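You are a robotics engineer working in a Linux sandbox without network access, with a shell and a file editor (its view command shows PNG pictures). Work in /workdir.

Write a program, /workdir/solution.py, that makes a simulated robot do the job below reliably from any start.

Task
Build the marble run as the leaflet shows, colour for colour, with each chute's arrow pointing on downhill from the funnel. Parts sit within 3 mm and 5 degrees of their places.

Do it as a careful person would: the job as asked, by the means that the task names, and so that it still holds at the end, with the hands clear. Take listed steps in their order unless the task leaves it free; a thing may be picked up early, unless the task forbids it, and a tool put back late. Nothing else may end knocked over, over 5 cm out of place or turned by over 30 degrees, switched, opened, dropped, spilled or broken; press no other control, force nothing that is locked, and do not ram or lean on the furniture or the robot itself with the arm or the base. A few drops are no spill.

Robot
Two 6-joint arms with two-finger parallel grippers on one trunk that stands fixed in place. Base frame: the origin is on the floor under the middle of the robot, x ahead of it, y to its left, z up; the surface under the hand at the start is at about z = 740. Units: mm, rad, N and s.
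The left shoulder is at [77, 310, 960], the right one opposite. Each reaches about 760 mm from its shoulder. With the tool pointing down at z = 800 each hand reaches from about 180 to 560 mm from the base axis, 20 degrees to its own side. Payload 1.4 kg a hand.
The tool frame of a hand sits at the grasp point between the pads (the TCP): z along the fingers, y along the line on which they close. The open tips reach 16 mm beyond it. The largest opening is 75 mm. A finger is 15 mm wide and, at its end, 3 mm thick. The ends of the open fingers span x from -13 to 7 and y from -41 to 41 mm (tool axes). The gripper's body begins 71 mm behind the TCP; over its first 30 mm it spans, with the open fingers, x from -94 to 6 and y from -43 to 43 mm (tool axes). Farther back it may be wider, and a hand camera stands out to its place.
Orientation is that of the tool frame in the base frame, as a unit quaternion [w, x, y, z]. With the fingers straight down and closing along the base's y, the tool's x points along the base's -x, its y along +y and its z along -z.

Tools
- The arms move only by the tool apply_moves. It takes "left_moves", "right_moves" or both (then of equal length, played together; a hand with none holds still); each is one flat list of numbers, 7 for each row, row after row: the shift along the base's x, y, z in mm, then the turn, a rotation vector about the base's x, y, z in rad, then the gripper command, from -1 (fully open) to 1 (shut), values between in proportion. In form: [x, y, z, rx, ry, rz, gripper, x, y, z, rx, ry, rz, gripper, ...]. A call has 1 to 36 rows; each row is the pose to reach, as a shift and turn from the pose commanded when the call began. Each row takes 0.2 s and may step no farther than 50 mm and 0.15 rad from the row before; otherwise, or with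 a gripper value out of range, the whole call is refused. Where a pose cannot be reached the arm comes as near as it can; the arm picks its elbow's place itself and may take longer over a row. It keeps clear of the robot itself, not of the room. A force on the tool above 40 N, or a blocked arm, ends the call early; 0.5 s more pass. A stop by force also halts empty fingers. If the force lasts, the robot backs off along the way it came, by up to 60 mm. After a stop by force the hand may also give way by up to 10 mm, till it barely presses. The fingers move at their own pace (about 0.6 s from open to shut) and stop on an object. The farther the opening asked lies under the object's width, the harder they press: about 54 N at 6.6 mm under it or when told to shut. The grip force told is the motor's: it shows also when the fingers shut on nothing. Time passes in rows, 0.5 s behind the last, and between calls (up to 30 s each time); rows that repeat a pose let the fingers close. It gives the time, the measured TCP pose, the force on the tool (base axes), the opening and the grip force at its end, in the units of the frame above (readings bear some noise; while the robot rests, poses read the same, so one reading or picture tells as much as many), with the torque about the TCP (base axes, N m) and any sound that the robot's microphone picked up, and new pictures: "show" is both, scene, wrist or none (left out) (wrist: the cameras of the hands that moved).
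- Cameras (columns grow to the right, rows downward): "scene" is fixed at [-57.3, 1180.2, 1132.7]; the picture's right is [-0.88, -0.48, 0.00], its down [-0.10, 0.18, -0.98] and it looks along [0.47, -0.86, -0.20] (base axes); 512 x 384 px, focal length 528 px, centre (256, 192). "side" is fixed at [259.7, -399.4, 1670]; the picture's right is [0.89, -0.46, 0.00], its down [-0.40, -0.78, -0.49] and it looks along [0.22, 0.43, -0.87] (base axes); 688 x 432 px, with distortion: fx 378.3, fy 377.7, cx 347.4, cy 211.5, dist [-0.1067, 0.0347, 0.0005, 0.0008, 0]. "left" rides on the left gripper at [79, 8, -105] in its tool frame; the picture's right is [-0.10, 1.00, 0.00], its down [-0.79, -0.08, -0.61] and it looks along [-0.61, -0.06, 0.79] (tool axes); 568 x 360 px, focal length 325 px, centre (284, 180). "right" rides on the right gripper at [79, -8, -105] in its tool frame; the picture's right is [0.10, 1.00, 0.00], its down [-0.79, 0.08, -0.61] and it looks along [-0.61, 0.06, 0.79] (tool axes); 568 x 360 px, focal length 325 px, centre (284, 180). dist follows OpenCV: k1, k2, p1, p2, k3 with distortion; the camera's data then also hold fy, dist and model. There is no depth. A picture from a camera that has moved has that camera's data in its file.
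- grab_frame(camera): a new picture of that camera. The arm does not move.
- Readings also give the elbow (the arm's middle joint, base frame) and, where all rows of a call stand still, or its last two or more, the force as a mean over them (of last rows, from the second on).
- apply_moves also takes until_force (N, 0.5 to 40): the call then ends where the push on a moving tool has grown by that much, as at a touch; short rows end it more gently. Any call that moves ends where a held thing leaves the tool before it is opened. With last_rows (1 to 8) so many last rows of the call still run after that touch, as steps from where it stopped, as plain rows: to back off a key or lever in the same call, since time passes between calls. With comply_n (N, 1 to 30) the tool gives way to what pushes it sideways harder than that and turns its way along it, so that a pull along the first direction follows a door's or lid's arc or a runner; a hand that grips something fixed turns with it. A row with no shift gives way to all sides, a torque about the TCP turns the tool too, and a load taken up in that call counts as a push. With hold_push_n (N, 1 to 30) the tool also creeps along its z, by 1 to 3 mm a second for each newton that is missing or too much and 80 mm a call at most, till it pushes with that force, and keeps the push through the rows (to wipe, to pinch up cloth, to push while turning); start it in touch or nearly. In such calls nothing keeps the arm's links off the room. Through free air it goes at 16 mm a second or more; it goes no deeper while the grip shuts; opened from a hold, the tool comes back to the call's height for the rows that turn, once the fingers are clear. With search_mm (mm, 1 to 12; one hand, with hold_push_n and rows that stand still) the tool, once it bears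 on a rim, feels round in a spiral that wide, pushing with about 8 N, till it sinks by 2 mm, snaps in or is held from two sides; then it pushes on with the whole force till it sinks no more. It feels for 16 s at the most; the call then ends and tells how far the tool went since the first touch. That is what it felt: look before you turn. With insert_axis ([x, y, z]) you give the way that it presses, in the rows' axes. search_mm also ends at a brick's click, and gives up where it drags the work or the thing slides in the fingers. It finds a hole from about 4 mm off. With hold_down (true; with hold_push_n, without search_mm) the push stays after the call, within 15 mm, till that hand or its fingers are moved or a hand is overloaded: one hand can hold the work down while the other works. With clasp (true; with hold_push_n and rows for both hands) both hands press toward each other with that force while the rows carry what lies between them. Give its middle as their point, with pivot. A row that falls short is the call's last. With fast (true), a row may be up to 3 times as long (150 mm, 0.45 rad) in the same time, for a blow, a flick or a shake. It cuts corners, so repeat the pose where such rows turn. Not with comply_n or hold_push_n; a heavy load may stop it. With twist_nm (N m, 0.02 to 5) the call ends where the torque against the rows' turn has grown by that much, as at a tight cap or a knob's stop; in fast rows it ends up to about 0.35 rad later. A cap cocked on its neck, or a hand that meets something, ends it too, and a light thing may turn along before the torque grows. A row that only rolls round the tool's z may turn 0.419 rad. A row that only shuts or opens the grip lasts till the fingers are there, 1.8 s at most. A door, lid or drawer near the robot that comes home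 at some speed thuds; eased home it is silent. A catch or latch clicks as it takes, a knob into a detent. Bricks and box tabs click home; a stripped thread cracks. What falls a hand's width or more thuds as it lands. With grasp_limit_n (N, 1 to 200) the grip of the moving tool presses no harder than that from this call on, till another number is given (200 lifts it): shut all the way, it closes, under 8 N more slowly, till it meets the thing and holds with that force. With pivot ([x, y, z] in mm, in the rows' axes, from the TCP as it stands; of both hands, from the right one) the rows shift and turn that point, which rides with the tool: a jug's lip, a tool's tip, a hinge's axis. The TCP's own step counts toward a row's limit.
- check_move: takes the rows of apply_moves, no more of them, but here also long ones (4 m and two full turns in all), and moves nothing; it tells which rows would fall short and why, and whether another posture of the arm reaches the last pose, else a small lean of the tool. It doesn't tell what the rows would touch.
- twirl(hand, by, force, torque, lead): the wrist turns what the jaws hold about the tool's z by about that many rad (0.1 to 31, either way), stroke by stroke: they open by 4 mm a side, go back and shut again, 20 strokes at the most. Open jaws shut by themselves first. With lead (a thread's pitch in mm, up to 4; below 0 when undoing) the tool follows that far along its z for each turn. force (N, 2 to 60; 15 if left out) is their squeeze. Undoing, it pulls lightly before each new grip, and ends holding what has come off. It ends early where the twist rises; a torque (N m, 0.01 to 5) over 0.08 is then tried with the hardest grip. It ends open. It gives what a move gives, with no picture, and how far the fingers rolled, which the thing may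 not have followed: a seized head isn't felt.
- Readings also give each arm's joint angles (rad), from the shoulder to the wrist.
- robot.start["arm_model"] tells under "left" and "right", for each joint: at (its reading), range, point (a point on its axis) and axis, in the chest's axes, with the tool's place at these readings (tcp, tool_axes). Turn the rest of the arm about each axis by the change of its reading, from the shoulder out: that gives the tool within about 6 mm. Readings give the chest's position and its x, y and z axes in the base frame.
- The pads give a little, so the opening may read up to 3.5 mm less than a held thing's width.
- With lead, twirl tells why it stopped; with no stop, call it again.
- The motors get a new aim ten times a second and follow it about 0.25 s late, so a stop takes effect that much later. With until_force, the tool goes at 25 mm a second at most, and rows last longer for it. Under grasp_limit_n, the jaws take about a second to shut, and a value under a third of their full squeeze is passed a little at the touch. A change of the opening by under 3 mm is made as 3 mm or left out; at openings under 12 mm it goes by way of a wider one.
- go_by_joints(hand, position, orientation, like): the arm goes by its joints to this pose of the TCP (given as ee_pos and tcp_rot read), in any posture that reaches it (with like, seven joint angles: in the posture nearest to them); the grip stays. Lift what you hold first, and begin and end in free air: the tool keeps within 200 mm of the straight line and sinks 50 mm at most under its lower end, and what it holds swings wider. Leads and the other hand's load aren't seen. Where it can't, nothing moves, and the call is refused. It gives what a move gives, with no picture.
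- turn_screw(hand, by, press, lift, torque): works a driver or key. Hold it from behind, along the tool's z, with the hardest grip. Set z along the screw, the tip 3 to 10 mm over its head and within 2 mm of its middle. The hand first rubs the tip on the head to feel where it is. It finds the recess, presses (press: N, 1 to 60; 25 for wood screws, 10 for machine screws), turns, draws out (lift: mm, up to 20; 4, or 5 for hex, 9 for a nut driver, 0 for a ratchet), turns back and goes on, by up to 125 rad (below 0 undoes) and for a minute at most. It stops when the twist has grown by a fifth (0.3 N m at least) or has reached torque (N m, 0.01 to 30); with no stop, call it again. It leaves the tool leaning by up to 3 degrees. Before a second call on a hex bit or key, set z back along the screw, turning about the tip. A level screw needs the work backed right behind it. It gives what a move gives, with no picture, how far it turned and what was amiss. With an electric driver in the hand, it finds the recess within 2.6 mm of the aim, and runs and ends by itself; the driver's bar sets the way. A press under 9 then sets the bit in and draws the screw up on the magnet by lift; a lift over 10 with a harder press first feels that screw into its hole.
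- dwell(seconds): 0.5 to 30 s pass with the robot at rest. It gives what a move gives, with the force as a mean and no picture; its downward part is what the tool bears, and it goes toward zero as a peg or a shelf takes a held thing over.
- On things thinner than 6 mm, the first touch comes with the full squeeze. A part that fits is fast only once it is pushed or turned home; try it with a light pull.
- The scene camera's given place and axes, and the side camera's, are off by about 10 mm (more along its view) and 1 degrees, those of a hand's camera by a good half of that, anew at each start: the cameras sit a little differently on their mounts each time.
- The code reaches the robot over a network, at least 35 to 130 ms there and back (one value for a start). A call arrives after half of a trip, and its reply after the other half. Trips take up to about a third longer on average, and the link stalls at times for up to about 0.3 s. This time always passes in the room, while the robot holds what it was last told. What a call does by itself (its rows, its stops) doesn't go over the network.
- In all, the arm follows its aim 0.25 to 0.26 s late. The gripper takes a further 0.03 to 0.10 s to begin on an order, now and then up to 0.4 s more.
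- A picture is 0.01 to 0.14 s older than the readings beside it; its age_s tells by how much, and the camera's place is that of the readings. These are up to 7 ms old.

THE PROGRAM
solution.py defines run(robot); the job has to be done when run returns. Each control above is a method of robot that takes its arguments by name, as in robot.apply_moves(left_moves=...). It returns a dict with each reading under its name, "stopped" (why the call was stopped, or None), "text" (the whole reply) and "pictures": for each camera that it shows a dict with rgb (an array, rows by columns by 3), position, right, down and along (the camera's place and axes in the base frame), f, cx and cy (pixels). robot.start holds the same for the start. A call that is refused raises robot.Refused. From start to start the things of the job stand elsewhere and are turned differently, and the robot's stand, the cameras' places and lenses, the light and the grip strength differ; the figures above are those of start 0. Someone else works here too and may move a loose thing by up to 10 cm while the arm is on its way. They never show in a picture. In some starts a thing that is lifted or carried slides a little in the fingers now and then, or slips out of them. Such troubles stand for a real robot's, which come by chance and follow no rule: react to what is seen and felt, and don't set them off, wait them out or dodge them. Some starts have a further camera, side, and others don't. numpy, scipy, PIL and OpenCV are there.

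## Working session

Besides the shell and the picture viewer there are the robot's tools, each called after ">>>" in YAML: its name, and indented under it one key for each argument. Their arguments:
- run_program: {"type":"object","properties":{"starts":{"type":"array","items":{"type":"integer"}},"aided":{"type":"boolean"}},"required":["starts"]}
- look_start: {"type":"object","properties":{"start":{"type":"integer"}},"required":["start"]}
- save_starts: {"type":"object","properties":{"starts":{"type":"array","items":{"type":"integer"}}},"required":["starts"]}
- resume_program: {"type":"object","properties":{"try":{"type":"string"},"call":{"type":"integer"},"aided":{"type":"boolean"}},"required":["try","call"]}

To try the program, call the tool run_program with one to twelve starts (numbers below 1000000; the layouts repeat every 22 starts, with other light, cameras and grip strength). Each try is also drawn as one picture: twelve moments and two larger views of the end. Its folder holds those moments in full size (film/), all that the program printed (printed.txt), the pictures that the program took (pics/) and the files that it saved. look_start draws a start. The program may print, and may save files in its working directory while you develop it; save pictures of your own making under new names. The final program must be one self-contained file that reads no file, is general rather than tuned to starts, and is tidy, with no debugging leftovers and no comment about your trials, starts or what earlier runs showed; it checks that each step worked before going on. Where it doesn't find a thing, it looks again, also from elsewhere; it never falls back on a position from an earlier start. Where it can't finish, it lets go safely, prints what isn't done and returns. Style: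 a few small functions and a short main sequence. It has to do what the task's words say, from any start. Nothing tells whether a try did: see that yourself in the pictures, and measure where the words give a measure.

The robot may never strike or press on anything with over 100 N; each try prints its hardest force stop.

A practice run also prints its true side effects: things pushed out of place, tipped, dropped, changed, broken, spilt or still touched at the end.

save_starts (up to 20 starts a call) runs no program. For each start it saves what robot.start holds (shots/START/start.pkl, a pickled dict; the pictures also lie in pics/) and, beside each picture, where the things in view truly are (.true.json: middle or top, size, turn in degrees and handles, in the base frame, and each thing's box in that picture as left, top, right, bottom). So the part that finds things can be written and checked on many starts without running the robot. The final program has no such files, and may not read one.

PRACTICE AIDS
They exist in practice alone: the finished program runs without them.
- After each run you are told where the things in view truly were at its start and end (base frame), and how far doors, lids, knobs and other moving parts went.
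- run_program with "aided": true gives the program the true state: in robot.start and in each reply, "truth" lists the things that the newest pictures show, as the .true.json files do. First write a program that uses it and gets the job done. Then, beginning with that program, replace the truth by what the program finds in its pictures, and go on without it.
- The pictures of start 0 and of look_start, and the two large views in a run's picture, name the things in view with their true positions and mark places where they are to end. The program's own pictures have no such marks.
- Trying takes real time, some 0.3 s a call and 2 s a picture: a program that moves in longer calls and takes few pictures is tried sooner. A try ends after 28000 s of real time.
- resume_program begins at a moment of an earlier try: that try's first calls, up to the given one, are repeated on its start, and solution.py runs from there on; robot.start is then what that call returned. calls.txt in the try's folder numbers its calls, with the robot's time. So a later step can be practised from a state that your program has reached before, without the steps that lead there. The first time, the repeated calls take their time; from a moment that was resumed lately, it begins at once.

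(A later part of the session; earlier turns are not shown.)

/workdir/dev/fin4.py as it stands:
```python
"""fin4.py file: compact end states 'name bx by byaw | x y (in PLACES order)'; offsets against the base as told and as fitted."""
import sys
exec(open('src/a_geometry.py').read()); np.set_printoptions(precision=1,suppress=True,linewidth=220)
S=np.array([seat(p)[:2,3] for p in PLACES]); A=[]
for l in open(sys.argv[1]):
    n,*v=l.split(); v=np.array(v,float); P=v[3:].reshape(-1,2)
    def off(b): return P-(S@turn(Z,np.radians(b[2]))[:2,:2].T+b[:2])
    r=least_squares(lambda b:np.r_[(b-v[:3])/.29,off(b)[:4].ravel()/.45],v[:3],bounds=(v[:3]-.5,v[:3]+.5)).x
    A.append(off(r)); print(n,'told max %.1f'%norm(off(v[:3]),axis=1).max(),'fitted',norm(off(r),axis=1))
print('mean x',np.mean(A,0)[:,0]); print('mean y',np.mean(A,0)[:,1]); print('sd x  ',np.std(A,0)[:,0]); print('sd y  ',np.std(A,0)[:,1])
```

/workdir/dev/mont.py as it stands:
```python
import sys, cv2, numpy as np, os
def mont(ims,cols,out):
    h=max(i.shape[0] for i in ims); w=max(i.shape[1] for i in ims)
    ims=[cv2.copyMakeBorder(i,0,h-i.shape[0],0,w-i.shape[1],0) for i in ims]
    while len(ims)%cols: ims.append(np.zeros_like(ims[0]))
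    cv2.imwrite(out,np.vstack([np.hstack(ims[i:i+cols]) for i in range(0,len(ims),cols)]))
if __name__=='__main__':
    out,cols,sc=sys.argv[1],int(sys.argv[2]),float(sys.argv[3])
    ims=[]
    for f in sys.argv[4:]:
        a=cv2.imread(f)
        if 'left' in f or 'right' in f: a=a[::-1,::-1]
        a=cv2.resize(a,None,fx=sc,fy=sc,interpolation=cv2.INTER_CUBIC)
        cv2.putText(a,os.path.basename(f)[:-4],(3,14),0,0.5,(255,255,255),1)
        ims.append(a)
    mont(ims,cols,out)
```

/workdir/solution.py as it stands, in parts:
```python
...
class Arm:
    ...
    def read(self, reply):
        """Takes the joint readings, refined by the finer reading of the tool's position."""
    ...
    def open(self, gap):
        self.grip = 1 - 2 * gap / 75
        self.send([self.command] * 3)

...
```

View /workdir/tmp/m.png

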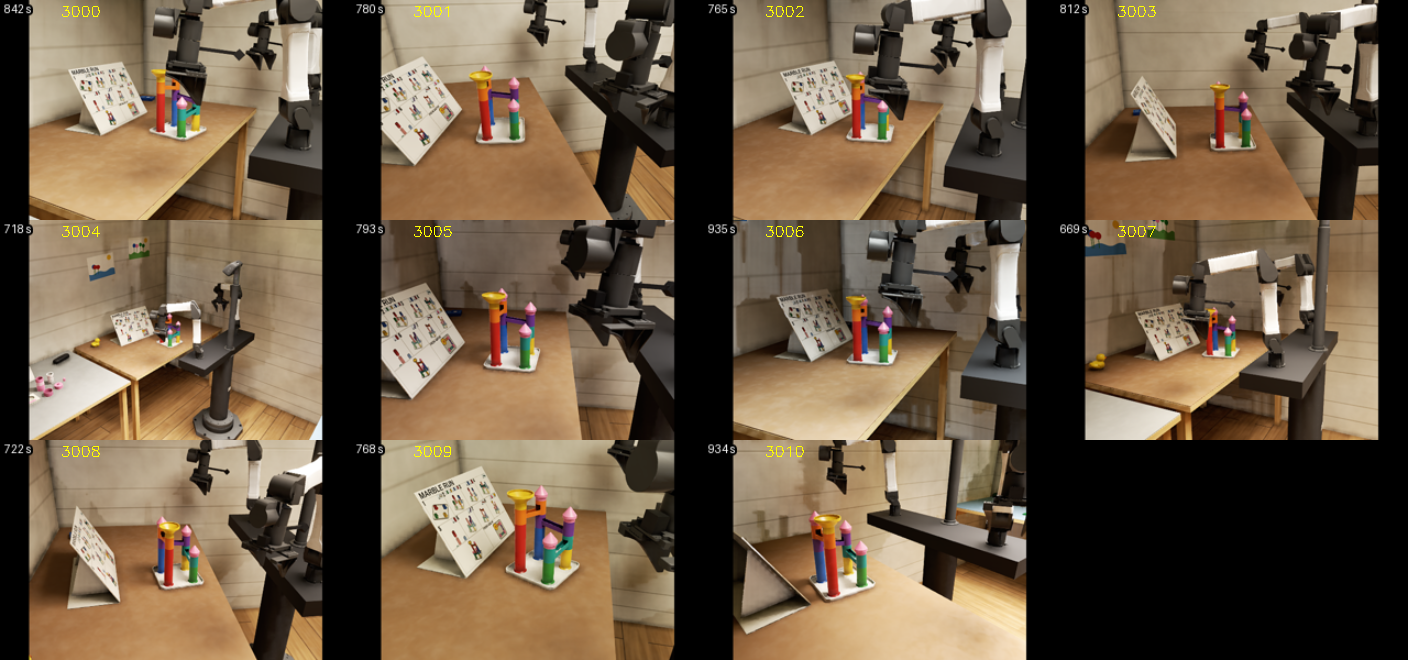

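>>> run_program:
  starts: [3011,3012,3013,3014,3015,3016,3017,3018,3019,3020,3021]
  aided: false

```text
start 3011: the program ran to its end; ended at 672 s after 373 calls; force stops 0; side effects: none; picture: runs/039_start3011/film.png
truly, at the start (base frame, mm): marble run base middle [546.0, 60.0, 755.0], turned -80.0 degrees; red column middle [460.0, 210.0, 769.0], turned -80.0 degrees; red column middle [716.0, -130.0, 769.0], turned -124.0 degrees; red column middle [450.0, 360.0, 769.0], turned -60.0 degrees; blue column middle [421.0, -97.0, 769.0], turned -58.0 degrees; blue column middle [395.0, 287.0, 769.0], turned -88.0 degrees; yellow column middle [413.0, -297.0, 769.0], turned -91.0 degrees; green column middle [526.0, 213.0, 769.0], turned -89.0 degrees; orange chute middle [616.0, 326.0, 769.0], turned -97.0 degrees; purple chute middle [531.0, -201.0, 769.0], turned 91.0 degrees; teal chute middle [616.0, -149.0, 769.0], turned -101.0 degrees; yellow funnel middle [702.0, 292.0, 768.0], turned -89.0 degrees; pink turret middle [416.0, -181.0, 768.0], turned -118.0 degrees; pink turret middle [486.0, 275.0, 768.0], turned -64.0 degrees; pink turret middle [691.0, -221.0, 768.0], turned -116.0 degrees
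truly, at the end (base frame, mm): marble run base middle [545.0, 60.0, 755.0], turned -80.0 degrees; red column middle [590.0, 123.0, 789.0], turned -87.0 degrees; red column middle [589.0, 123.0, 885.0], turned -115.0 degrees; red column middle [590.0, 123.0, 837.0], turned -93.0 degrees; blue column middle [610.0, 16.0, 789.0], turned -31.0 degrees; blue column middle [609.0, 15.0, 837.0], turned -111.0 degrees; yellow column middle [502.0, -4.0, 789.0], turned -54.0 degrees; green column middle [482.0, 104.0, 789.0], turned -101.0 degrees; orange chute middle [600.0, 69.0, 933.0], turned -79.0 degrees; purple chute middle [556.0, 5.0, 885.0], turned -170.0 degrees; teal chute middle [492.0, 50.0, 837.0], turned 100.0 degrees; yellow funnel middle [589.0, 123.0, 980.0], turned -99.0 degrees; pink turret middle [502.0, -5.0, 932.0], turned -103.0 degrees; pink turret middle [482.0, 104.0, 884.0], turned -91.0 degrees; pink turret middle [610.0, 16.0, 980.0], turned -98.0 degrees

start 3012: the program ran to its end; ended at 700 s after 394 calls; force stops 0; side effects: none; picture: runs/039_start3012/film.png
truly, at the start (base frame, mm): marble run base middle [541.0, 52.0, 755.0], turned -87.0 degrees; red column middle [435.0, 229.0, 769.0], turned -80.0 degrees; red column middle [706.0, -111.0, 769.0], turned -65.0 degrees; red column middle [504.0, 371.0, 769.0], turned -80.0 degrees; blue column middle [483.0, -94.0, 769.0], turned -88.0 degrees; blue column middle [488.0, 228.0, 769.0], turned -92.0 degrees; yellow column middle [469.0, -310.0, 769.0], turned -67.0 degrees; green column middle [551.0, 205.0, 769.0], turned -85.0 degrees; orange chute middle [616.0, 262.0, 769.0], turned -80.0 degrees; purple chute middle [555.0, -147.0, 769.0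], turned 87.0 degrees; teal chute middle [630.0, -151.0, 769.0], turned -87.0 degrees; yellow funnel middle [771.0, 240.0, 768.0], turned -67.0 degrees; pink turret middle [416.0, -153.0, 768.0], turned -91.0 degrees; pink turret middle [512.0, 306.0, 768.0], turned -81.0 degrees; pink turret middle [709.0, -235.0, 768.0], turned -80.0 degrees
truly, at the end (base frame, mm): marble run base middle [544.0, 50.0, 755.0], turned -88.0 degrees; red column middle [596.0, 107.0, 789.0], turned -98.0 degrees; red column middle [597.0, 107.0, 885.0], turned -85.0 degrees; red column middle [597.0, 107.0, 837.0], turned -111.0 degrees; blue column middle [600.0, -3.0, 789.0], turned -73.0 degrees; blue column middle [601.0, -3.0, 837.0], turned -114.0 degrees; yellow column middle [491.0, -7.0, 789.0], turned -29.0 degrees; green column middle [487.0, 103.0, 789.0], turned -98.0 degrees; orange chute middle [598.0, 52.0, 933.0], turned -89.0 degrees; purple chute middle [545.0, -5.0, 885.0], turned -178.0 degrees; teal chute middle [489.0, 48.0, 837.0], turned 92.0 degrees; yellow funnel middle [597.0, 107.0, 980.0], turned -71.0 degrees; pink turret middle [490.0, -6.0, 932.0], turned -80.0 degrees; pink turret middle [488.0, 103.0, 884.0], turned -107.0 degrees; pink turret middle [600.0, -3.0, 980.0], turned -59.0 degrees

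start 3013: the program ran to its end; ended at 761 s after 443 calls; force stops 0; side effects: none; picture: runs/039_start3013/film.png
truly, at the start (base frame, mm): marble run base middle [586.0, -17.0, 755.0], turned -82.0 degrees; red column middle [413.0, 65.0, 769.0], turned -88.0 degrees; red column middle [731.0, -120.0, 769.0], turned -108.0 degrees; red column middle [515.0, 329.0, 769.0], turned -117.0 degrees; blue column middle [456.0, -166.0, 769.0], turned -55.0 degrees; blue column middle [451.0, 203.0, 769.0], turned -91.0 degrees; yellow column middle [478.0, -376.0, 769.0], turned -72.0 degrees; green column middle [540.0, 129.0, 769.0], turned -92.0 degrees; orange chute middle [616.0, 203.0, 769.0], turned -93.0 degrees; purple chute middle [532.0, -241.0, 769.0], turned 92.0 degrees; teal chute middle [607.0, -254.0, 769.0], turned -79.0 degrees; yellow funnel middle [713.0, 239.0, 768.0], turned -118.0 degrees; pink turret middle [460.0, -257.0, 768.0], turned -61.0 degrees; pink turret middle [517.0, 252.0, 768.0], turned -67.0 degrees; pink turret middle [744.0, -191.0, 768.0], turned -60.0 degrees
truly, at the end (base frame, mm): marble run base middle [562.0, -7.0, 755.0], turned -78.0 degrees; red column middle [604.0, 57.0, 789.0], turned -68.0 degrees; red column middle [605.0, 58.0, 885.0], turned -91.0 degrees; red column middle [605.0, 58.0, 837.0], turned -137.0 degrees; blue column middle [627.0, -49.0, 789.0], turned -45.0 degrees; blue column middle [627.0, -49.0, 837.0], turned -118.0 degrees; yellow column middle [519.0, -72.0, 789.0], turned -35.0 degrees; green column middle [497.0, 36.0, 789.0], turned -102.0 degrees; orange chute middle [617.0, 4.0, 933.0], turned -78.0 degrees; purple chute middle [573.0, -61.0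, 885.0], turned -169.0 degrees; teal chute middle [508.0, -18.0, 837.0], turned 102.0 degrees; yellow funnel middle [605.0, 58.0, 980.0], turned -136.0 degrees; pink turret middle [520.0, -71.0, 932.0], turned -35.0 degrees; pink turret middle [497.0, 35.0, 884.0], turned -95.0 degrees; pink turret middle [628.0, -49.0, 980.0], turned -46.0 degrees
Trouble: the hand does not get to the teal chute

start 3014: the program ran to its end; ended at 762 s after 433 calls; force stops 0; side effects: none; picture: runs/039_start3014/film.png
truly, at the start (base frame, mm): marble run base middle [574.0, 42.0, 755.0], turned -95.0 degrees; red column middle [483.0, 208.0, 769.0], turned -56.0 degrees; red column middle [692.0, -102.0, 769.0], turned -77.0 degrees; red column middle [470.0, 402.0, 769.0], turned -125.0 degrees; blue column middle [470.0, -121.0, 769.0], turned -103.0 degrees; blue column middle [417.0, 285.0, 769.0], turned -98.0 degrees; yellow column middle [468.0, -290.0, 769.0], turned -98.0 degrees; green column middle [554.0, 213.0, 769.0], turned -90.0 degrees; orange chute middle [615.0, 252.0, 769.0], turned -82.0 degrees; purple chute middle [548.0, -204.0, 769.0], turned 96.0 degrees; teal chute middle [619.0, -158.0, 769.0], turned -82.0 degrees; yellow funnel middle [713.0, 284.0, 768.0], turned -110.0 degrees; pink turret middle [478.0, -214.0, 768.0], turned -77.0 degrees; pink turret middle [493.0, 284.0, 768.0], turned -65.0 degrees; pink turret middle [740.0, -203.0, 768.0], turned -61.0 degrees
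truly, at the end (base frame, mm): marble run base middle [549.0, 35.0, 755.0], turned -101.0 degrees; red column middle [613.0, 78.0, 837.0], turned -71.0 degrees; red column middle [613.0, 79.0, 885.0], turned -76.0 degrees; red column middle [613.0, 78.0, 789.0], turned -157.0 degrees; blue column middle [592.0, -29.0, 789.0], turned -103.0 degrees; blue column middle [592.0, -29.0, 837.0], turned -129.0 degrees; yellow column middle [484.0, -8.0, 789.0], turned -66.0 degrees; green column middle [505.0, 100.0, 789.0], turned -114.0 degrees; orange chute middle [602.0, 25.0, 933.0], turned -102.0 degrees; purple chute middle [537.0, -18.0, 885.0], turned 169.0 degrees; teal chute middle [495.0, 46.0, 837.0], turned 79.0 degrees; yellow funnel middle [614.0, 79.0, 980.0], turned -135.0 degrees; pink turret middle [483.0, -7.0, 932.0], turned -49.0 degrees; pink turret middle [506.0, 100.0, 884.0], turned -98.0 degrees; pink turret middle [590.0, -29.0, 980.0], turned -43.0 degrees
Trouble: the red column is not where it was

start 3015: the program ran to its end; ended at 813 s after 444 calls; force stops 0; side effects: none; picture: runs/039_start3015/film.png
truly, at the start (base frame, mm): marble run base middle [603.0, 48.0, 755.0], turned -114.0 degrees; red column middle [425.0, 99.0, 769.0], turned -64.0 degrees; red column middle [737.0, -120.0, 769.0], turned -89.0 degrees; red column middle [486.0, 360.0, 769.0], turned -85.0 degrees; blue column middle [421.0, -101.0, 769.0], turned -92.0 degrees; blue column middle [465.0, 286.0, 769.0], turned -95.0 degrees; yellow column middle [489.0, -332.0, 769.0], turned -76.0 degrees; green column middle [521.0, 218.0, 769.0], turned -110.0 degrees; orange chute middle [609.0, 301.0, 769.0], turned -85.0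 degrees; purple chute middle [533.0, -220.0, 769.0], turned 93.0 degrees; teal chute middle [628.0, -184.0, 769.0], turned -95.0 degrees; yellow funnel middle [730.0, 249.0, 768.0], turned -73.0 degrees; pink turret middle [456.0, -238.0, 768.0], turned -73.0 degrees; pink turret middle [541.0, 281.0, 768.0], turned -86.0 degrees; pink turret middle [733.0, -198.0, 768.0], turned -93.0 degrees
truly, at the end (base frame, mm): marble run base middle [572.0, 60.0, 755.0], turned -104.0 degrees; red column middle [638.0, 99.0, 789.0], turned -45.0 degrees; red column middle [638.0, 100.0, 885.0], turned -59.0 degrees; red column middle [638.0, 100.0, 837.0], turned -104.0 degrees; blue column middle [612.0, -6.0, 837.0], turned -56.0 degrees; blue column middle [612.0, -7.0, 789.0], turned -111.0 degrees; yellow column middle [505.0, 20.0, 789.0], turned -34.0 degrees; green column middle [532.0, 127.0, 789.0], turned -127.0 degrees; orange chute middle [626.0, 47.0, 933.0], turned -103.0 degrees; purple chute middle [559.0, 6.0, 885.0], turned 167.0 degrees; teal chute middle [519.0, 73.0, 837.0], turned 77.0 degrees; yellow funnel middle [639.0, 101.0, 980.0], turned -92.0 degrees; pink turret middle [506.0, 20.0, 932.0], turned -55.0 degrees; pink turret middle [532.0, 127.0, 884.0], turned -90.0 degrees; pink turret middle [613.0, -6.0, 980.0], turned -72.0 degrees
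Trouble: the red column is not where it was
Trouble: the blue column is not where it was

start 3016: the program ran to its end; ended at 765 s after 434 calls; force stops 0; side effects: none; picture: runs/039_start3016/film.png
truly, at the start (base frame, mm): marble run base middle [609.0, 53.0, 755.0], turned -110.0 degrees; red column middle [435.0, 122.0, 769.0], turned -104.0 degrees; red column middle [689.0, -108.0, 769.0], turned -60.0 degrees; red column middle [450.0, 395.0, 769.0], turned -114.0 degrees; blue column middle [435.0, -33.0, 769.0], turned -84.0 degrees; blue column middle [467.0, 295.0, 769.0], turned -60.0 degrees; yellow column middle [456.0, -271.0, 769.0], turned -71.0 degrees; green column middle [495.0, 223.0, 769.0], turned -94.0 degrees; orange chute middle [603.0, 276.0, 769.0], turned -96.0 degrees; purple chute middle [517.0, -174.0, 769.0], turned 90.0 degrees; teal chute middle [581.0, -213.0, 769.0], turned -86.0 degrees; yellow funnel middle [694.0, 280.0, 768.0], turned -102.0 degrees; pink turret middle [414.0, -136.0, 768.0], turned -96.0 degrees; pink turret middle [417.0, 204.0, 768.0], turned -78.0 degrees; pink turret middle [747.0, -218.0, 768.0], turned -120.0 degrees
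truly, at the end (base frame, mm): marble run base middle [586.0, 49.0, 755.0], turned -113.0 degrees; red column middle [658.0, 78.0, 837.0], turned -109.0 degrees; red column middle [658.0, 79.0, 885.0], turned -55.0 degrees; red column middle [658.0, 78.0, 789.0], turned -149.0 degrees; blue column middle [616.0, -23.0, 837.0], turned -99.0 degrees; blue column middle [616.0, -23.0, 789.0], turned -83.0 degrees; yellow column middle [514.0, 20.0, 789.0], turned -36.0 degrees; green column middle [557.0, 121.0, 789.0], turned -107.0 degrees; orange chute middle [637.0, 28.0, 933.0], turned -113.0 degrees; purple chute middle [565.0, -1.0, 885.0], turned 157.0 degrees; teal chute middle [535.0, 70.0, 837.0], turned 67.0 degrees; yellow funnel middle [659.0, 78.0, 980.0], turned -124.0 degrees; pink turret middle [515.0, 20.0, 932.0], turned -74.0 degrees; pink turret middle [557.0, 121.0, 884.0], turned -73.0 degrees; pink turret middle [615.0, -22.0, 980.0], turned -98.0 degrees

start 3017: the program ran to its end; ended at 734 s after 410 calls; force stops 0; side effects: none; picture: runs/039_start3017/film.png
truly, at the start (base frame, mm): marble run base middle [571.0, 51.0, 755.0], turned -91.0 degrees; red column middle [484.0, 225.0, 769.0], turned -100.0 degrees; red column middle [723.0, 21.0, 769.0], turned -65.0 degrees; red column middle [539.0, 400.0, 769.0], turned -111.0 degrees; blue column middle [499.0, -85.0, 769.0], turned -78.0 degrees; blue column middle [476.0, 289.0, 769.0], turned -106.0 degrees; yellow column middle [515.0, -310.0, 769.0], turned -68.0 degrees; green column middle [544.0, 223.0, 769.0], turned -101.0 degrees; orange chute middle [612.0, 307.0, 769.0], turned -99.0 degrees; purple chute middle [534.0, -196.0, 769.0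], turned 84.0 degrees; teal chute middle [600.0, -210.0, 769.0], turned -87.0 degrees; yellow funnel middle [723.0, 270.0, 768.0], turned -76.0 degrees; pink turret middle [406.0, -162.0, 768.0], turned -94.0 degrees; pink turret middle [540.0, 290.0, 768.0], turned -90.0 degrees; pink turret middle [701.0, -218.0, 768.0], turned -92.0 degrees
truly, at the end (base frame, mm): marble run base middle [536.0, 49.0, 755.0], turned -99.0 degrees; red column middle [599.0, 96.0, 837.0], turned -119.0 degrees; red column middle [600.0, 95.0, 789.0], turned -67.0 degrees; red column middle [600.0, 95.0, 885.0], turned -147.0 degrees; blue column middle [582.0, -13.0, 789.0], turned -73.0 degrees; blue column middle [582.0, -13.0, 837.0], turned -140.0 degrees; yellow column middle [474.0, 3.0, 789.0], turned -54.0 degrees; green column middle [490.0, 112.0, 789.0], turned -110.0 degrees; orange chute middle [591.0, 41.0, 933.0], turned -99.0 degrees; purple chute middle [528.0, -5.0, 885.0], turned 171.0 degrees; teal chute middle [482.0, 58.0, 837.0], turned 82.0 degrees; yellow funnel middle [599.0, 95.0, 980.0], turned -93.0 degrees; pink turret middle [490.0, 112.0, 884.0], turned -66.0 degrees; pink turret middle [474.0, 4.0, 932.0], turned -126.0 degrees; pink turret middle [583.0, -13.0, 980.0], turned -75.0 degrees

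start 3018: the program ran to its end; ended at 743 s after 424 calls; force stops 0; side effects: none; picture: runs/039_start3018/film.png
truly, at the start (base frame, mm): marble run base middle [569.0, 44.0, 755.0], turned -79.0 degrees; red column middle [452.0, 227.0, 769.0], turned -123.0 degrees; red column middle [602.0, -103.0, 769.0], turned -88.0 degrees; red column middle [494.0, 396.0, 769.0], turned -77.0 degrees; blue column middle [462.0, -115.0, 769.0], turned -82.0 degrees; blue column middle [413.0, 320.0, 769.0], turned -89.0 degrees; yellow column middle [478.0, -271.0, 769.0], turned -68.0 degrees; green column middle [550.0, 204.0, 769.0], turned -82.0 degrees; orange chute middle [605.0, 328.0, 769.0], turned -87.0 degrees; purple chute middle [539.0, -180.0, 769.0], turned 88.0 degrees; teal chute middle [618.0, -225.0, 769.0], turned -92.0 degrees; yellow funnel middle [685.0, 271.0, 768.0], turned -96.0 degrees; pink turret middle [465.0, -183.0, 768.0], turned -73.0 degrees; pink turret middle [535.0, 320.0, 768.0], turned -66.0 degrees; pink turret middle [724.0, -227.0, 768.0], turned -60.0 degrees
truly, at the end (base frame, mm): marble run base middle [538.0, 41.0, 755.0], turned -87.0 degrees; red column middle [590.0, 98.0, 885.0], turned -137.0 degrees; red column middle [590.0, 98.0, 837.0], turned -64.0 degrees; red column middle [590.0, 98.0, 789.0], turned -117.0 degrees; blue column middle [596.0, -11.0, 837.0], turned -85.0 degrees; blue column middle [596.0, -11.0, 789.0], turned -122.0 degrees; yellow column middle [486.0, -16.0, 789.0], turned -47.0 degrees; green column middle [481.0, 93.0, 789.0], turned -102.0 degrees; orange chute middle [592.0, 43.0, 933.0], turned -88.0 degrees; purple chute middle [540.0, -14.0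, 885.0], turned -178.0 degrees; teal chute middle [484.0, 39.0, 837.0], turned 93.0 degrees; yellow funnel middle [590.0, 98.0, 980.0], turned -115.0 degrees; pink turret middle [485.0, -15.0, 932.0], turned -57.0 degrees; pink turret middle [481.0, 94.0, 884.0], turned -84.0 degrees; pink turret middle [595.0, -11.0, 980.0], turned -43.0 degrees

start 3019: the program ran to its end; ended at 752 s after 434 calls; force stops 0; side effects: none; picture: runs/039_start3019/film.png
truly, at the start (base frame, mm): marble run base middle [592.0, -7.0, 755.0], turned -94.0 degrees; red column middle [421.0, 116.0, 769.0], turned -84.0 degrees; red column middle [684.0, -181.0, 769.0], turned -117.0 degrees; red column middle [517.0, 318.0, 769.0], turned -105.0 degrees; blue column middle [414.0, -55.0, 769.0], turned -85.0 degrees; blue column middle [454.0, 284.0, 769.0], turned -115.0 degrees; yellow column middle [409.0, -307.0, 769.0], turned -94.0 degrees; green column middle [500.0, 152.0, 769.0], turned -76.0 degrees; orange chute middle [616.0, 219.0, 769.0], turned -98.0 degrees; purple chute middle [533.0, -231.0, 769.0], turned 83.0 degrees; teal chute middle [609.0, -198.0, 769.0], turned -92.0 degrees; yellow funnel middle [709.0, 202.0, 768.0], turned -71.0 degrees; pink turret middle [445.0, -242.0, 768.0], turned -64.0 degrees; pink turret middle [501.0, 219.0, 768.0], turned -81.0 degrees; pink turret middle [683.0, -248.0, 768.0], turned -75.0 degrees
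truly, at the end (base frame, mm): marble run base middle [560.0, -8.0, 755.0], turned -85.0 degrees; red column middle [610.0, 51.0, 789.0], turned -66.0 degrees; red column middle [610.0, 51.0, 885.0], turned -59.0 degrees; red column middle [610.0, 51.0, 837.0], turned -125.0 degrees; blue column middle [619.0, -57.0, 789.0], turned -92.0 degrees; blue column middle [619.0, -58.0, 837.0], turned -125.0 degrees; yellow column middle [510.0, -67.0, 789.0], turned -57.0 degrees; green column middle [501.0, 42.0, 789.0], turned -75.0 degrees; orange chute middle [614.0, -4.0, 933.0], turned -85.0 degrees; purple chute middle [565.0, -63.0, 885.0], turned -175.0 degrees; teal chute middle [505.0, -12.0, 837.0], turned 95.0 degrees; yellow funnel middle [609.0, 51.0, 980.0], turned -84.0 degrees; pink turret middle [510.0, -67.0, 932.0], turned -43.0 degrees; pink turret middle [501.0, 42.0, 884.0], turned -86.0 degrees; pink turret middle [620.0, -58.0, 980.0], turned -56.0 degrees

start 3020: the program ran to its end; ended at 928 s after 502 calls; force stops 0; side effects: none; picture: runs/039_start3020/film.png
truly, at the start (base frame, mm): marble run base middle [626.0, 50.0, 755.0], turned -110.0 degrees; red column middle [462.0, 239.0, 769.0], turned -88.0 degrees; red column middle [749.0, -110.0, 769.0], turned -80.0 degrees; red column middle [475.0, 378.0, 769.0], turned -91.0 degrees; blue column middle [446.0, -25.0, 769.0], turned -61.0 degrees; blue column middle [415.0, 319.0, 769.0], turned -76.0 degrees; yellow column middle [424.0, -265.0, 769.0], turned -82.0 degrees; green column middle [457.0, 150.0, 769.0], turned -80.0 degrees; orange chute middle [615.0, 269.0, 769.0], turned -94.0 degrees; purple chute middle [536.0, -206.0, 769.0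], turned 103.0 degrees; teal chute middle [619.0, -173.0, 769.0], turned -80.0 degrees; yellow funnel middle [700.0, 277.0, 768.0], turned -101.0 degrees; pink turret middle [424.0, -162.0, 768.0], turned -104.0 degrees; pink turret middle [553.0, 232.0, 768.0], turned -89.0 degrees; pink turret middle [772.0, -194.0, 768.0], turned -64.0 degrees
truly, at the end (base frame, mm): marble run base middle [597.0, 46.0, 755.0], turned -115.0 degrees; red column middle [669.0, 72.0, 837.0], turned -114.0 degrees; red column middle [670.0, 72.0, 885.0], turned -60.0 degrees; red column middle [670.0, 72.0, 789.0], turned -135.0 degrees; blue column middle [625.0, -27.0, 837.0], turned -76.0 degrees; blue column middle [624.0, -27.0, 789.0], turned -111.0 degrees; yellow column middle [525.0, 20.0, 789.0], turned -55.0 degrees; green column middle [571.0, 119.0, 789.0], turned -85.0 degrees; orange chute middle [646.0, 22.0, 933.0], turned -114.0 degrees; purple chute middle [574.0, -4.0, 885.0], turned 155.0 degrees; teal chute middle [548.0, 70.0, 837.0], turned 65.0 degrees; yellow funnel middle [669.0, 72.0, 980.0], turned -123.0 degrees; pink turret middle [624.0, -28.0, 980.0], turned -103.0 degrees; pink turret middle [572.0, 119.0, 884.0], turned -107.0 degrees; pink turret middle [525.0, 18.0, 932.0], turned -37.0 degrees
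Trouble: stopped in row 7 (right hand): the held thing left the tool; the commanded pose is now the measured one

start 3021: the program ran to its end; ended at 666 s after 382 calls; force stops 0; side effects: none; picture: runs/039_start3021/film.png
truly, at the start (base frame, mm): marble run base middle [546.0, 67.0, 755.0], turned -99.0 degrees; red column middle [406.0, 228.0, 769.0], turned -117.0 degrees; red column middle [692.0, -113.0, 769.0], turned -103.0 degrees; red column middle [526.0, 397.0, 769.0], turned -85.0 degrees; blue column middle [456.0, -100.0, 769.0], turned -63.0 degrees; blue column middle [473.0, 329.0, 769.0], turned -83.0 degrees; yellow column middle [436.0, -260.0, 769.0], turned -66.0 degrees; green column middle [472.0, 226.0, 769.0], turned -89.0 degrees; orange chute middle [622.0, 269.0, 769.0], turned -96.0 degrees; purple chute middle [539.0, -163.0, 769.0], turned 87.0 degrees; teal chute middle [614.0, -225.0, 769.0], turned -90.0 degrees; yellow funnel middle [708.0, 234.0, 768.0], turned -86.0 degrees; pink turret middle [467.0, -166.0, 768.0], turned -101.0 degrees; pink turret middle [547.0, 309.0, 768.0], turned -77.0 degrees; pink turret middle [753.0, -189.0, 768.0], turned -110.0 degrees
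truly, at the end (base frame, mm): marble run base middle [546.0, 67.0, 755.0], turned -99.0 degrees; red column middle [608.0, 113.0, 789.0], turned -120.0 degrees; red column middle [608.0, 114.0, 885.0], turned -98.0 degrees; red column middle [608.0, 113.0, 837.0], turned -118.0 degrees; blue column middle [592.0, 5.0, 837.0], turned -44.0 degrees; blue column middle [592.0, 4.0, 789.0], turned -118.0 degrees; yellow column middle [483.0, 22.0, 789.0], turned -39.0 degrees; green column middle [500.0, 130.0, 789.0], turned -103.0 degrees; orange chute middle [600.0, 60.0, 933.0], turned -98.0 degrees; purple chute middle [538.0, 13.0, 885.0], turned 171.0 degrees; teal chute middle [492.0, 76.0, 837.0], turned 81.0 degrees; yellow funnel middle [608.0, 114.0, 980.0], turned -105.0 degrees; pink turret middle [484.0, 22.0, 932.0], turned -85.0 degrees; pink turret middle [501.0, 130.0, 884.0], turned -96.0 degrees; pink turret middle [593.0, 6.0, 980.0], turned -96.0 degrees
```

```bash
cd /workdir; export OPENBLAS_NUM_THREADS=1; cat > tmp/ends3.txt <<'E'
3011 545 60 -80  590 123 610 16 502 -4 482 104  609 15 590 123  492 50  589 123  556 5  600 69  610 16 482 104 502 -5 589 123
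3012 544 50 -88  596 107 600 -3 491 -7 487 103  601 -3 597 107  489 48  597 107  545 -5  598 52  600 -3 488 103 490 -6 597 107
3013 562 -7 -78  604 57 627 -49 519 -72 497 36  627 -49 605 58  508 -18  605 58  573 -61  617 4  628 -49 497 35 520 -71 605 58
3014 549 35 -101  613 78 592 -29 484 -8 505 100  592 -29 613 78  495 46  613 79  537 -18  602 25  590 -29 506 100 483 -7 614 79
3015 572 60 -104  638 99 612 -7 505 20 532 127  612 -6 638 100  519 73  638 100  559 6  626 47  613 -6 532 127 506 20 639 101
3016 586 49 -113  658 78 616 -23 514 20 557 121  616 -23 658 78  535 70  658 79  565 -1  637 28  615 -22 557 121 515 20 659 78
3017 536 49 -99  600 95 582 -13 474 3 490 112  582 -13 599 96  482 58  600 95  528 -5  591 41  583 -13 490 112 474 4 599 95
3018 538 41 -87  590 98 596 -11 486 -16 481 93  596 -11 590 98  484 39  590 98  540 -14  592 43  595 -11 481 94 485 -15 590 98
3019 560 -8 -85  610 51 619 -57 510 -67 501 42  619 -58 610 51  505 -12  610 51  565 -63  614 -4  620 -58 501 42 510 -67 609 51
3020 597 46 -115  670 72 624 -27 525 20 571 119  625 -27 669 72  548 70  670 72  574 -4  646 22  624 -28 572 119 525 18 669 72
3021 546 67 -99  608 113 592 4 483 22 500 130  592 5 608 113  492 76  608 114  538 13  600 60  593 6 501 130 484 22 608 114
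E
python dev/fin4.py tmp/ends3.txt; cmp solution.py final_v10.py && cmp solution.py runs/039_start3020/solution.py && echo same; grep -v "apply_moves$" runs/039_start3020/calls.txt; echo; grep -v "apply_moves$" runs/039_start3013/calls.txt;  python - <<'E'
import cv2,glob,numpy as np,sys
sys.path.insert(0,'dev')
from mont import mont
ims=[]
for f in sorted(glob.glob('runs/039_*/film.png')):
    a=cv2.imread(f); b=a[400:600,960:1280]; b=cv2.resize(b,None,fx=1.1,fy=1.1); cv2.putText(b,f[14:18],(60,16),0,.5,(0,255,255)); ims.append(b)
mont(ims,4,'tmp/m.png')
E
```

```text
3011 told max 2.1 fitted [0.8 0.7 0.8 0.5 0.7 0.8 0.6 1.1 1.  0.8 0.7 0.5 1.2 1.1]
3012 told max 1.3 fitted [0.7 0.6 0.3 0.3 0.4 0.3 0.3 0.3 0.7 0.7 0.6 1.3 1.2 0.3]
3013 told max 1.3 fitted [1.2 0.6 0.3 0.5 0.6 0.6 0.2 0.6 0.2 1.3 1.2 0.6 1.3 0.6]
3014 told max 2.5 fitted [0.6 0.4 0.2 0.4 0.4 0.6 0.4 0.5 1.4 0.8 2.1 0.7 1.6 0.9]
3015 told max 1.3 fitted [0.9 0.3 0.1 0.4 1.  0.7 0.6 0.7 0.8 1.  1.6 0.4 0.9 1.3]
3016 told max 1.1 fitted [0.3 0.6 0.3 0.1 0.6 0.3 0.6 0.8 0.7 0.5 1.1 0.1 1.  0.8]
3017 told max 1.6 fitted [0.9 0.7 0.5 0.4 0.7 0.9 0.4 0.9 0.2 0.4 1.  0.4 0.9 0.1]
3018 told max 2.0 fitted [0.7 0.3 0.6 0.5 0.3 0.7 1.  0.7 0.9 1.3 0.8 0.9 1.9 0.7]
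3019 told max 1.2 fitted [0.7 1.1 0.4 0.6 0.5 0.7 0.6 0.7 0.5 1.2 0.5 0.6 0.4 1.3]
3020 told max 1.8 fitted [0.6 0.3 0.9 0.2 1.2 1.5 0.8 0.6 0.2 1.3 0.9 1.1 1.8 1.5]
3021 told max 2.3 fitted [0.7 0.5 0.6 0.1 0.8 0.7 0.6 1.3 0.7 1.4 2.2 1.  1.2 1.3]
mean x [-0.3  0.1  0.2  0.1  0.2 -0.3  0.2 -0.2  0.  -0.1  0.2  0.5  0.3 -0.2]
mean y [-0.5  0.3  0.2  0.   0.3 -0.2  0.2 -0.  -0.   0.   0.5  0.   0.4 -0. ]
sd x   [0.4 0.4 0.3 0.3 0.5 0.5 0.4 0.5 0.6 0.8 1.  0.5 0.8 0.7]
sd y   [0.3 0.3 0.3 0.2 0.4 0.5 0.4 0.6 0.4 0.7 0.6 0.3 0.9 0.7]
same
1 1.3 s go_by_joints
2 2.0 s go_by_joints
196 373.8 s go_by_joints
197 374.5 s go_by_joints

1 0.8 s go_by_joints
2 1.5 s go_by_joints
193 340.2 s go_by_joints
```

View /workdir/tmp/m.png

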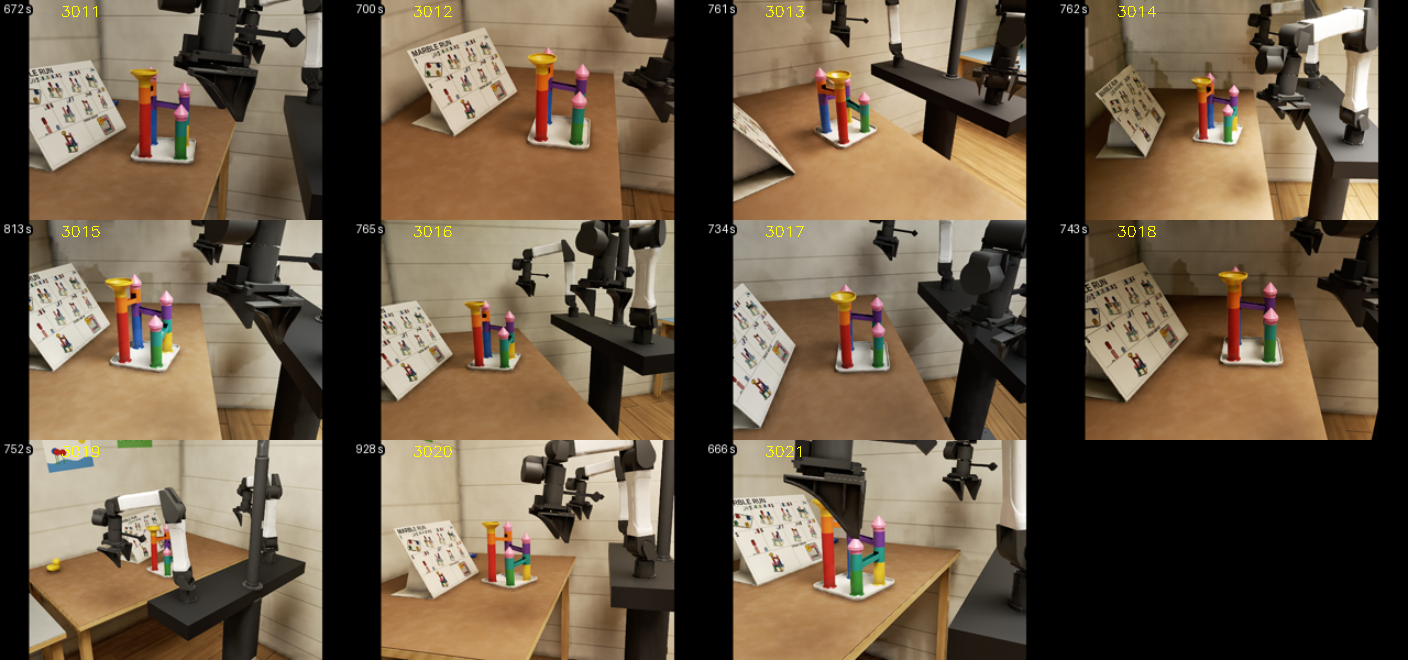

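```bash
cd /workdir; p() { ls runs/$1/pics/*.png | awk -F/ -v a=$2 -v b=$3 '{n=substr($NF,1,3)+0; if(n>=a&&n<=b) print}'; }; p 039_start3020 186 225 | tr '\n' ' '; echo; p 039_start3013 178 205 | tr '\n' ' '; python dev/mont.py tmp/m.png 4 0.6 $(p 039_start3020 190 222 | head -12) $(p 039_start3013 180 204 | head -12)
```

```text
runs/039_start3020/pics/189_left.png runs/039_start3020/pics/192_left.png runs/039_start3020/pics/195_left.png runs/039_start3020/pics/197_left.png runs/039_start3020/pics/202_left.png runs/039_start3020/pics/204_left.png runs/039_start3020/pics/206_left.png runs/039_start3020/pics/209_left.png runs/039_start3020/pics/211_left.png runs/039_start3020/pics/213_left.png runs/039_start3020/pics/215_left.png runs/039_start3020/pics/221_right.png runs/039_start3020/pics/223_right.png 
runs/039_start3013/pics/179_left.png runs/039_start3013/pics/184_left.png runs/039_start3013/pics/186_left.png runs/039_start3013/pics/189_left.png runs/039_start3013/pics/193_left.png runs/039_start3013/pics/195_left.png runs/039_start3013/pics/197_left.png runs/039_start3013/pics/199_left.png runs/039_start3013/pics/205_right.png 
```

View /workdir/tmp/m.png

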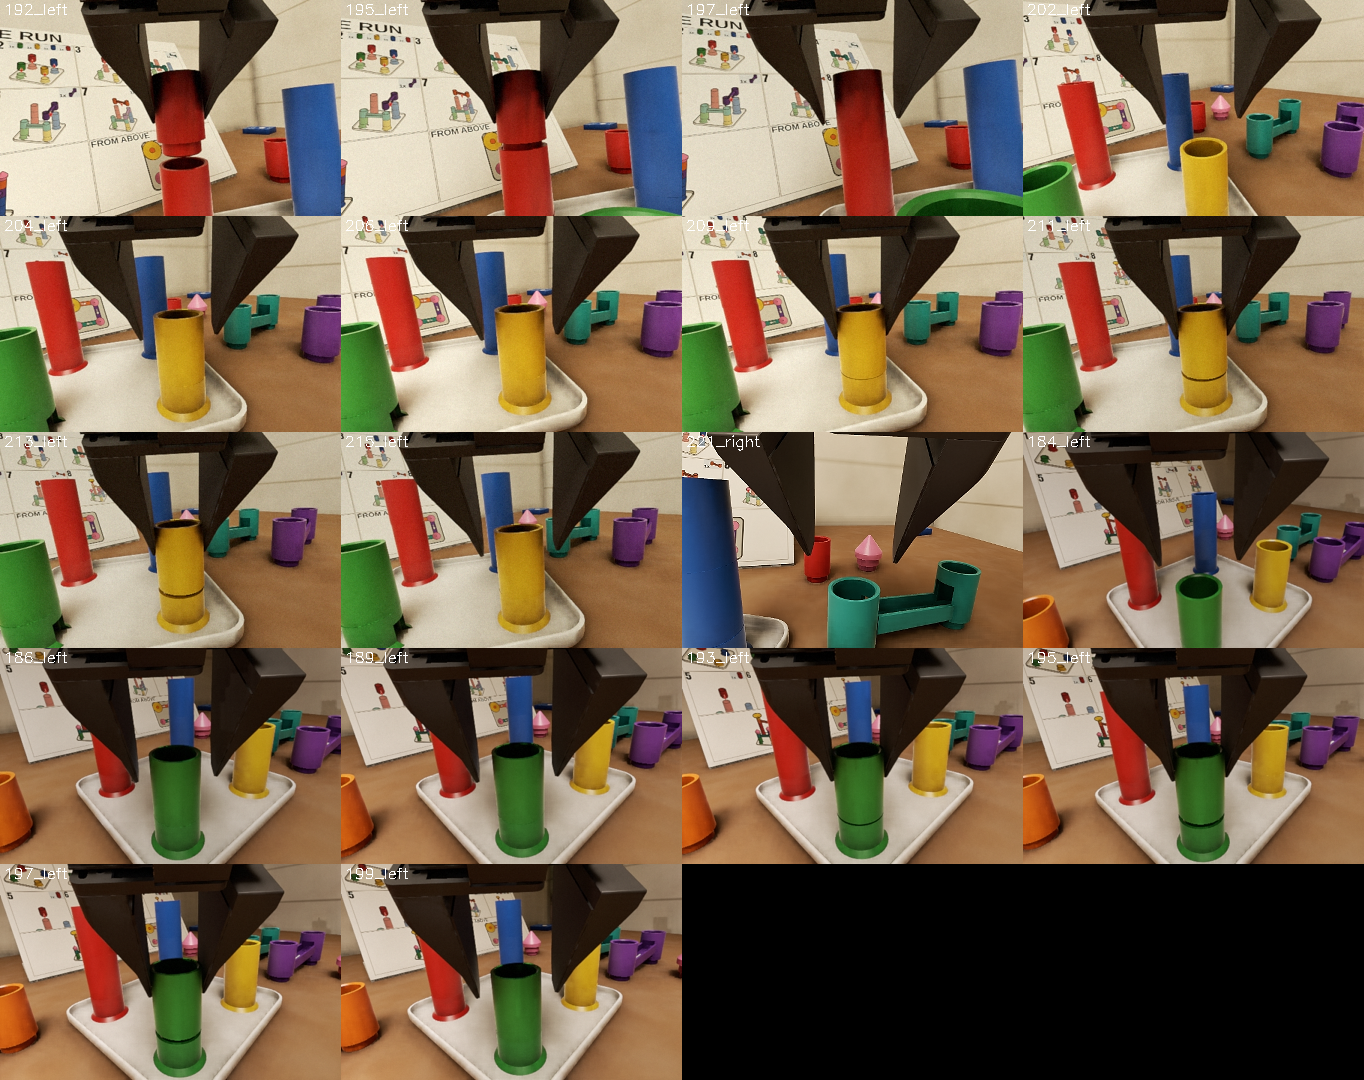

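```bash
cd /workdir && cmp solution.py final_v10.py && echo same && wc -l solution.py && python3 -c "import ast;ast.parse(open('solution.py').read());print('parses')" && grep -n "open(\|pickle\|truth\|imwrite" solution.py | head; ls runs | tail -25; echo; cat runs/039_start3020/printed.txt | tail -30; echo; grep -n -i "left the tool\|held thing" runs/039_start3020/calls.txt | head; ls runs/039_start3020 runs/039_start3020/pics | head -30
```

```text
same
2084 solution.py
parses
1642:    def open(self, gap):
1812:            arm.open(0)
1820:            arm.open(0)
1845:            arm.open(leg.hold.opening)
1901:        arm.open(0)
1903:            arm.open(hold.opening)
1929:        leg.arm.open(leg.hold.opening)
2020:                    arm.open(min(arm.gap + 20, 75))
2072:                arm.open(75)
037_start2016
037_start2017
037_start2025
038_start3000
038_start3001
038_start3002
038_start3003
038_start3004
038_start3005
038_start3006
038_start3007
038_start3008
038_start3009
038_start3010
039_start3011
039_start3012
039_start3013
039_start3014
039_start3015
039_start3016
039_start3017
039_start3018
039_start3019
039_start3020
039_start3021

Trouble: stopped in row 7 (right hand): the held thing left the tool; the commanded pose is now the measured one

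runs/039_start3020:
calls.txt
film
film.png
pics
printed.txt
solution.py

runs/039_start3020/pics:
000_left.json
000_left.png
000_right.json
000_right.png
000_scene.json
000_scene.png
000_side.json
000_side.png
008_left.json
008_left.png
011_left.json
011_left.png
017_right.json
017_right.png
020_right.json
020_right.png
022_right.json
022_right.png
028_left.json
028_left.png
030_left.json
```

```bash
cd /workdir && for d in runs/038_start30* runs/039_start30*; do echo "== $d"; cat $d/printed.txt | tail -8; done 2>/dev/null | head -150
```

```text
== runs/038_start3000
== runs/038_start3001
== runs/038_start3002
== runs/038_start3003
== runs/038_start3004
Trouble: the teal chute is not where it was
== runs/038_start3005
== runs/038_start3006
Trouble: the green column is not where it was
== runs/038_start3007
== runs/038_start3008
== runs/038_start3009
== runs/038_start3010
== runs/039_start3011
== runs/039_start3012
== runs/039_start3013
Trouble: the hand does not get to the teal chute
== runs/039_start3014
Trouble: the red column is not where it was
== runs/039_start3015
Trouble: the red column is not where it was
Trouble: the blue column is not where it was
== runs/039_start3016
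== runs/039_start3017
== runs/039_start3018
== runs/039_start3019
== runs/039_start3020
Trouble: stopped in row 7 (right hand): the held thing left the tool; the commanded pose is now the measured one
== runs/039_start3021
```

```bash
cd /workdir && sed -n 185,225p runs/039_start3020/calls.txt | cut -c1-220; ls runs/039_start3020/pics | grep png | tr '\n' ' '
```

```text
185 355.5 s apply_moves
186 361.2 s apply_moves
187 362.0 s apply_moves
188 364.1 s apply_moves
189 364.8 s apply_moves
190 366.1 s apply_moves
191 366.8 s apply_moves
192 368.5 s apply_moves
193 369.6 s apply_moves
194 370.4 s apply_moves
195 373.0 s apply_moves
196 373.8 s go_by_joints
197 374.5 s go_by_joints
198 378.3 s apply_moves
199 379.0 s apply_moves
200 383.9 s apply_moves
201 384.6 s apply_moves
202 387.7 s apply_moves
203 388.5 s apply_moves
204 393.4 s apply_moves
205 394.2 s apply_moves
206 398.8 s apply_moves
207 403.0 s apply_moves
208 404.6 s apply_moves
209 405.3 s apply_moves
210 416.1 s apply_moves
211 420.5 s apply_moves
212 425.9 s apply_moves
213 426.7 s apply_moves
214 429.6 s apply_moves
215 430.3 s apply_moves
216 432.0 s apply_moves
217 432.8 s apply_moves
218 434.9 s apply_moves
219 436.2 s apply_moves
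220 436.9 s apply_moves
221 445.2 s apply_moves
222 447.7 s apply_moves
223 448.5 s apply_moves
224 450.8 s apply_moves
225 451.6 s apply_moves
000_left.png 000_right.png 000_scene.png 000_side.png 008_left.png 011_left.png 017_right.png 020_right.png 022_right.png 028_left.png 030_left.png 034_left.png 037_left.png 039_left.png 045_left.png 047_left.png 051_left.png 053_left.png 059_left.png 061_left.png 065_left.png 069_left.png 071_left.png 076_left.png 078_left.png 081_left.png 084_left.png 090_right.png 093_right.png 096_right.png 099_right.png 101_right.png 104_right.png 108_right.png 111_right.png 113_right.png 120_left.png 122_left.png 124_left.png 127_left.png 130_left.png 132_left.png 135_left.png 137_left.png 144_right.png 146_right.png 149_right.png 152_right.png 154_right.png 158_right.png 161_right.png 164_right.png 167_right.png 173_left.png 176_left.png 179_left.png 181_left.png 183_left.png 189_left.png 192_left.png 195_left.png 197_left.png 202_left.png 204_left.png 206_left.png 209_left.png 211_left.png 213_left.png 215_left.png 221_right.png 223_right.png 226_right.png 229_right.png 234_right.png 236_right.png 239_right.png 241_right.png 245_left.png 250_right.png 252_right.png 254_right.png 257_right.png 261_right.png 263_right.png 265_right.png 267_right.png 271_right.png 274_right.png 277_right.png 280_right.png 282_right.png 284_right.png 287_right.png 291_right.png 293_right.png 296_right.png 299_right.png 303_right.png 305_right.png 307_right.png 309_right.png 313_right.png 315_right.png 317_right.png 321_right.png 323_right.png 325_right.png 327_right.png 332_right.png 335_right.png 337_right.png 342_right.png 344_right.png 347_right.png 350_right.png 352_right.png 354_right.png 357_right.png 359_right.png 364_right.png 366_right.png 368_right.png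 371_right.png 373_right.png 375_right.png 377_right.png 382_right.png 387_right.png 390_right.png 393_right.png 398_left.png 400_left.png 403_left.png 405_left.png 407_left.png 412_left.png 415_left.png 417_left.png 422_right.png 424_right.png 427_right.png 430_right.png 432_right.png 437_right.png 440_right.png 443_right.png 445_right.png 450_left.png 452_left.png 456_left.png 458_left.png 460_left.png 463_left.png 466_left.png 468_left.png 473_right.png 476_right.png 481_right.png 485_right.png 488_right.png 491_right.png 493_right.png 497_right.png 500_right.png 503_right.png 505_right.png 511_left.png 513_left.png 516_left.png 519_left.png 521_left.png 523_left.png 528_left.png 530_left.png 535_left.png 538_left.png 540_left.png 545_left.png 549_right.png 
```

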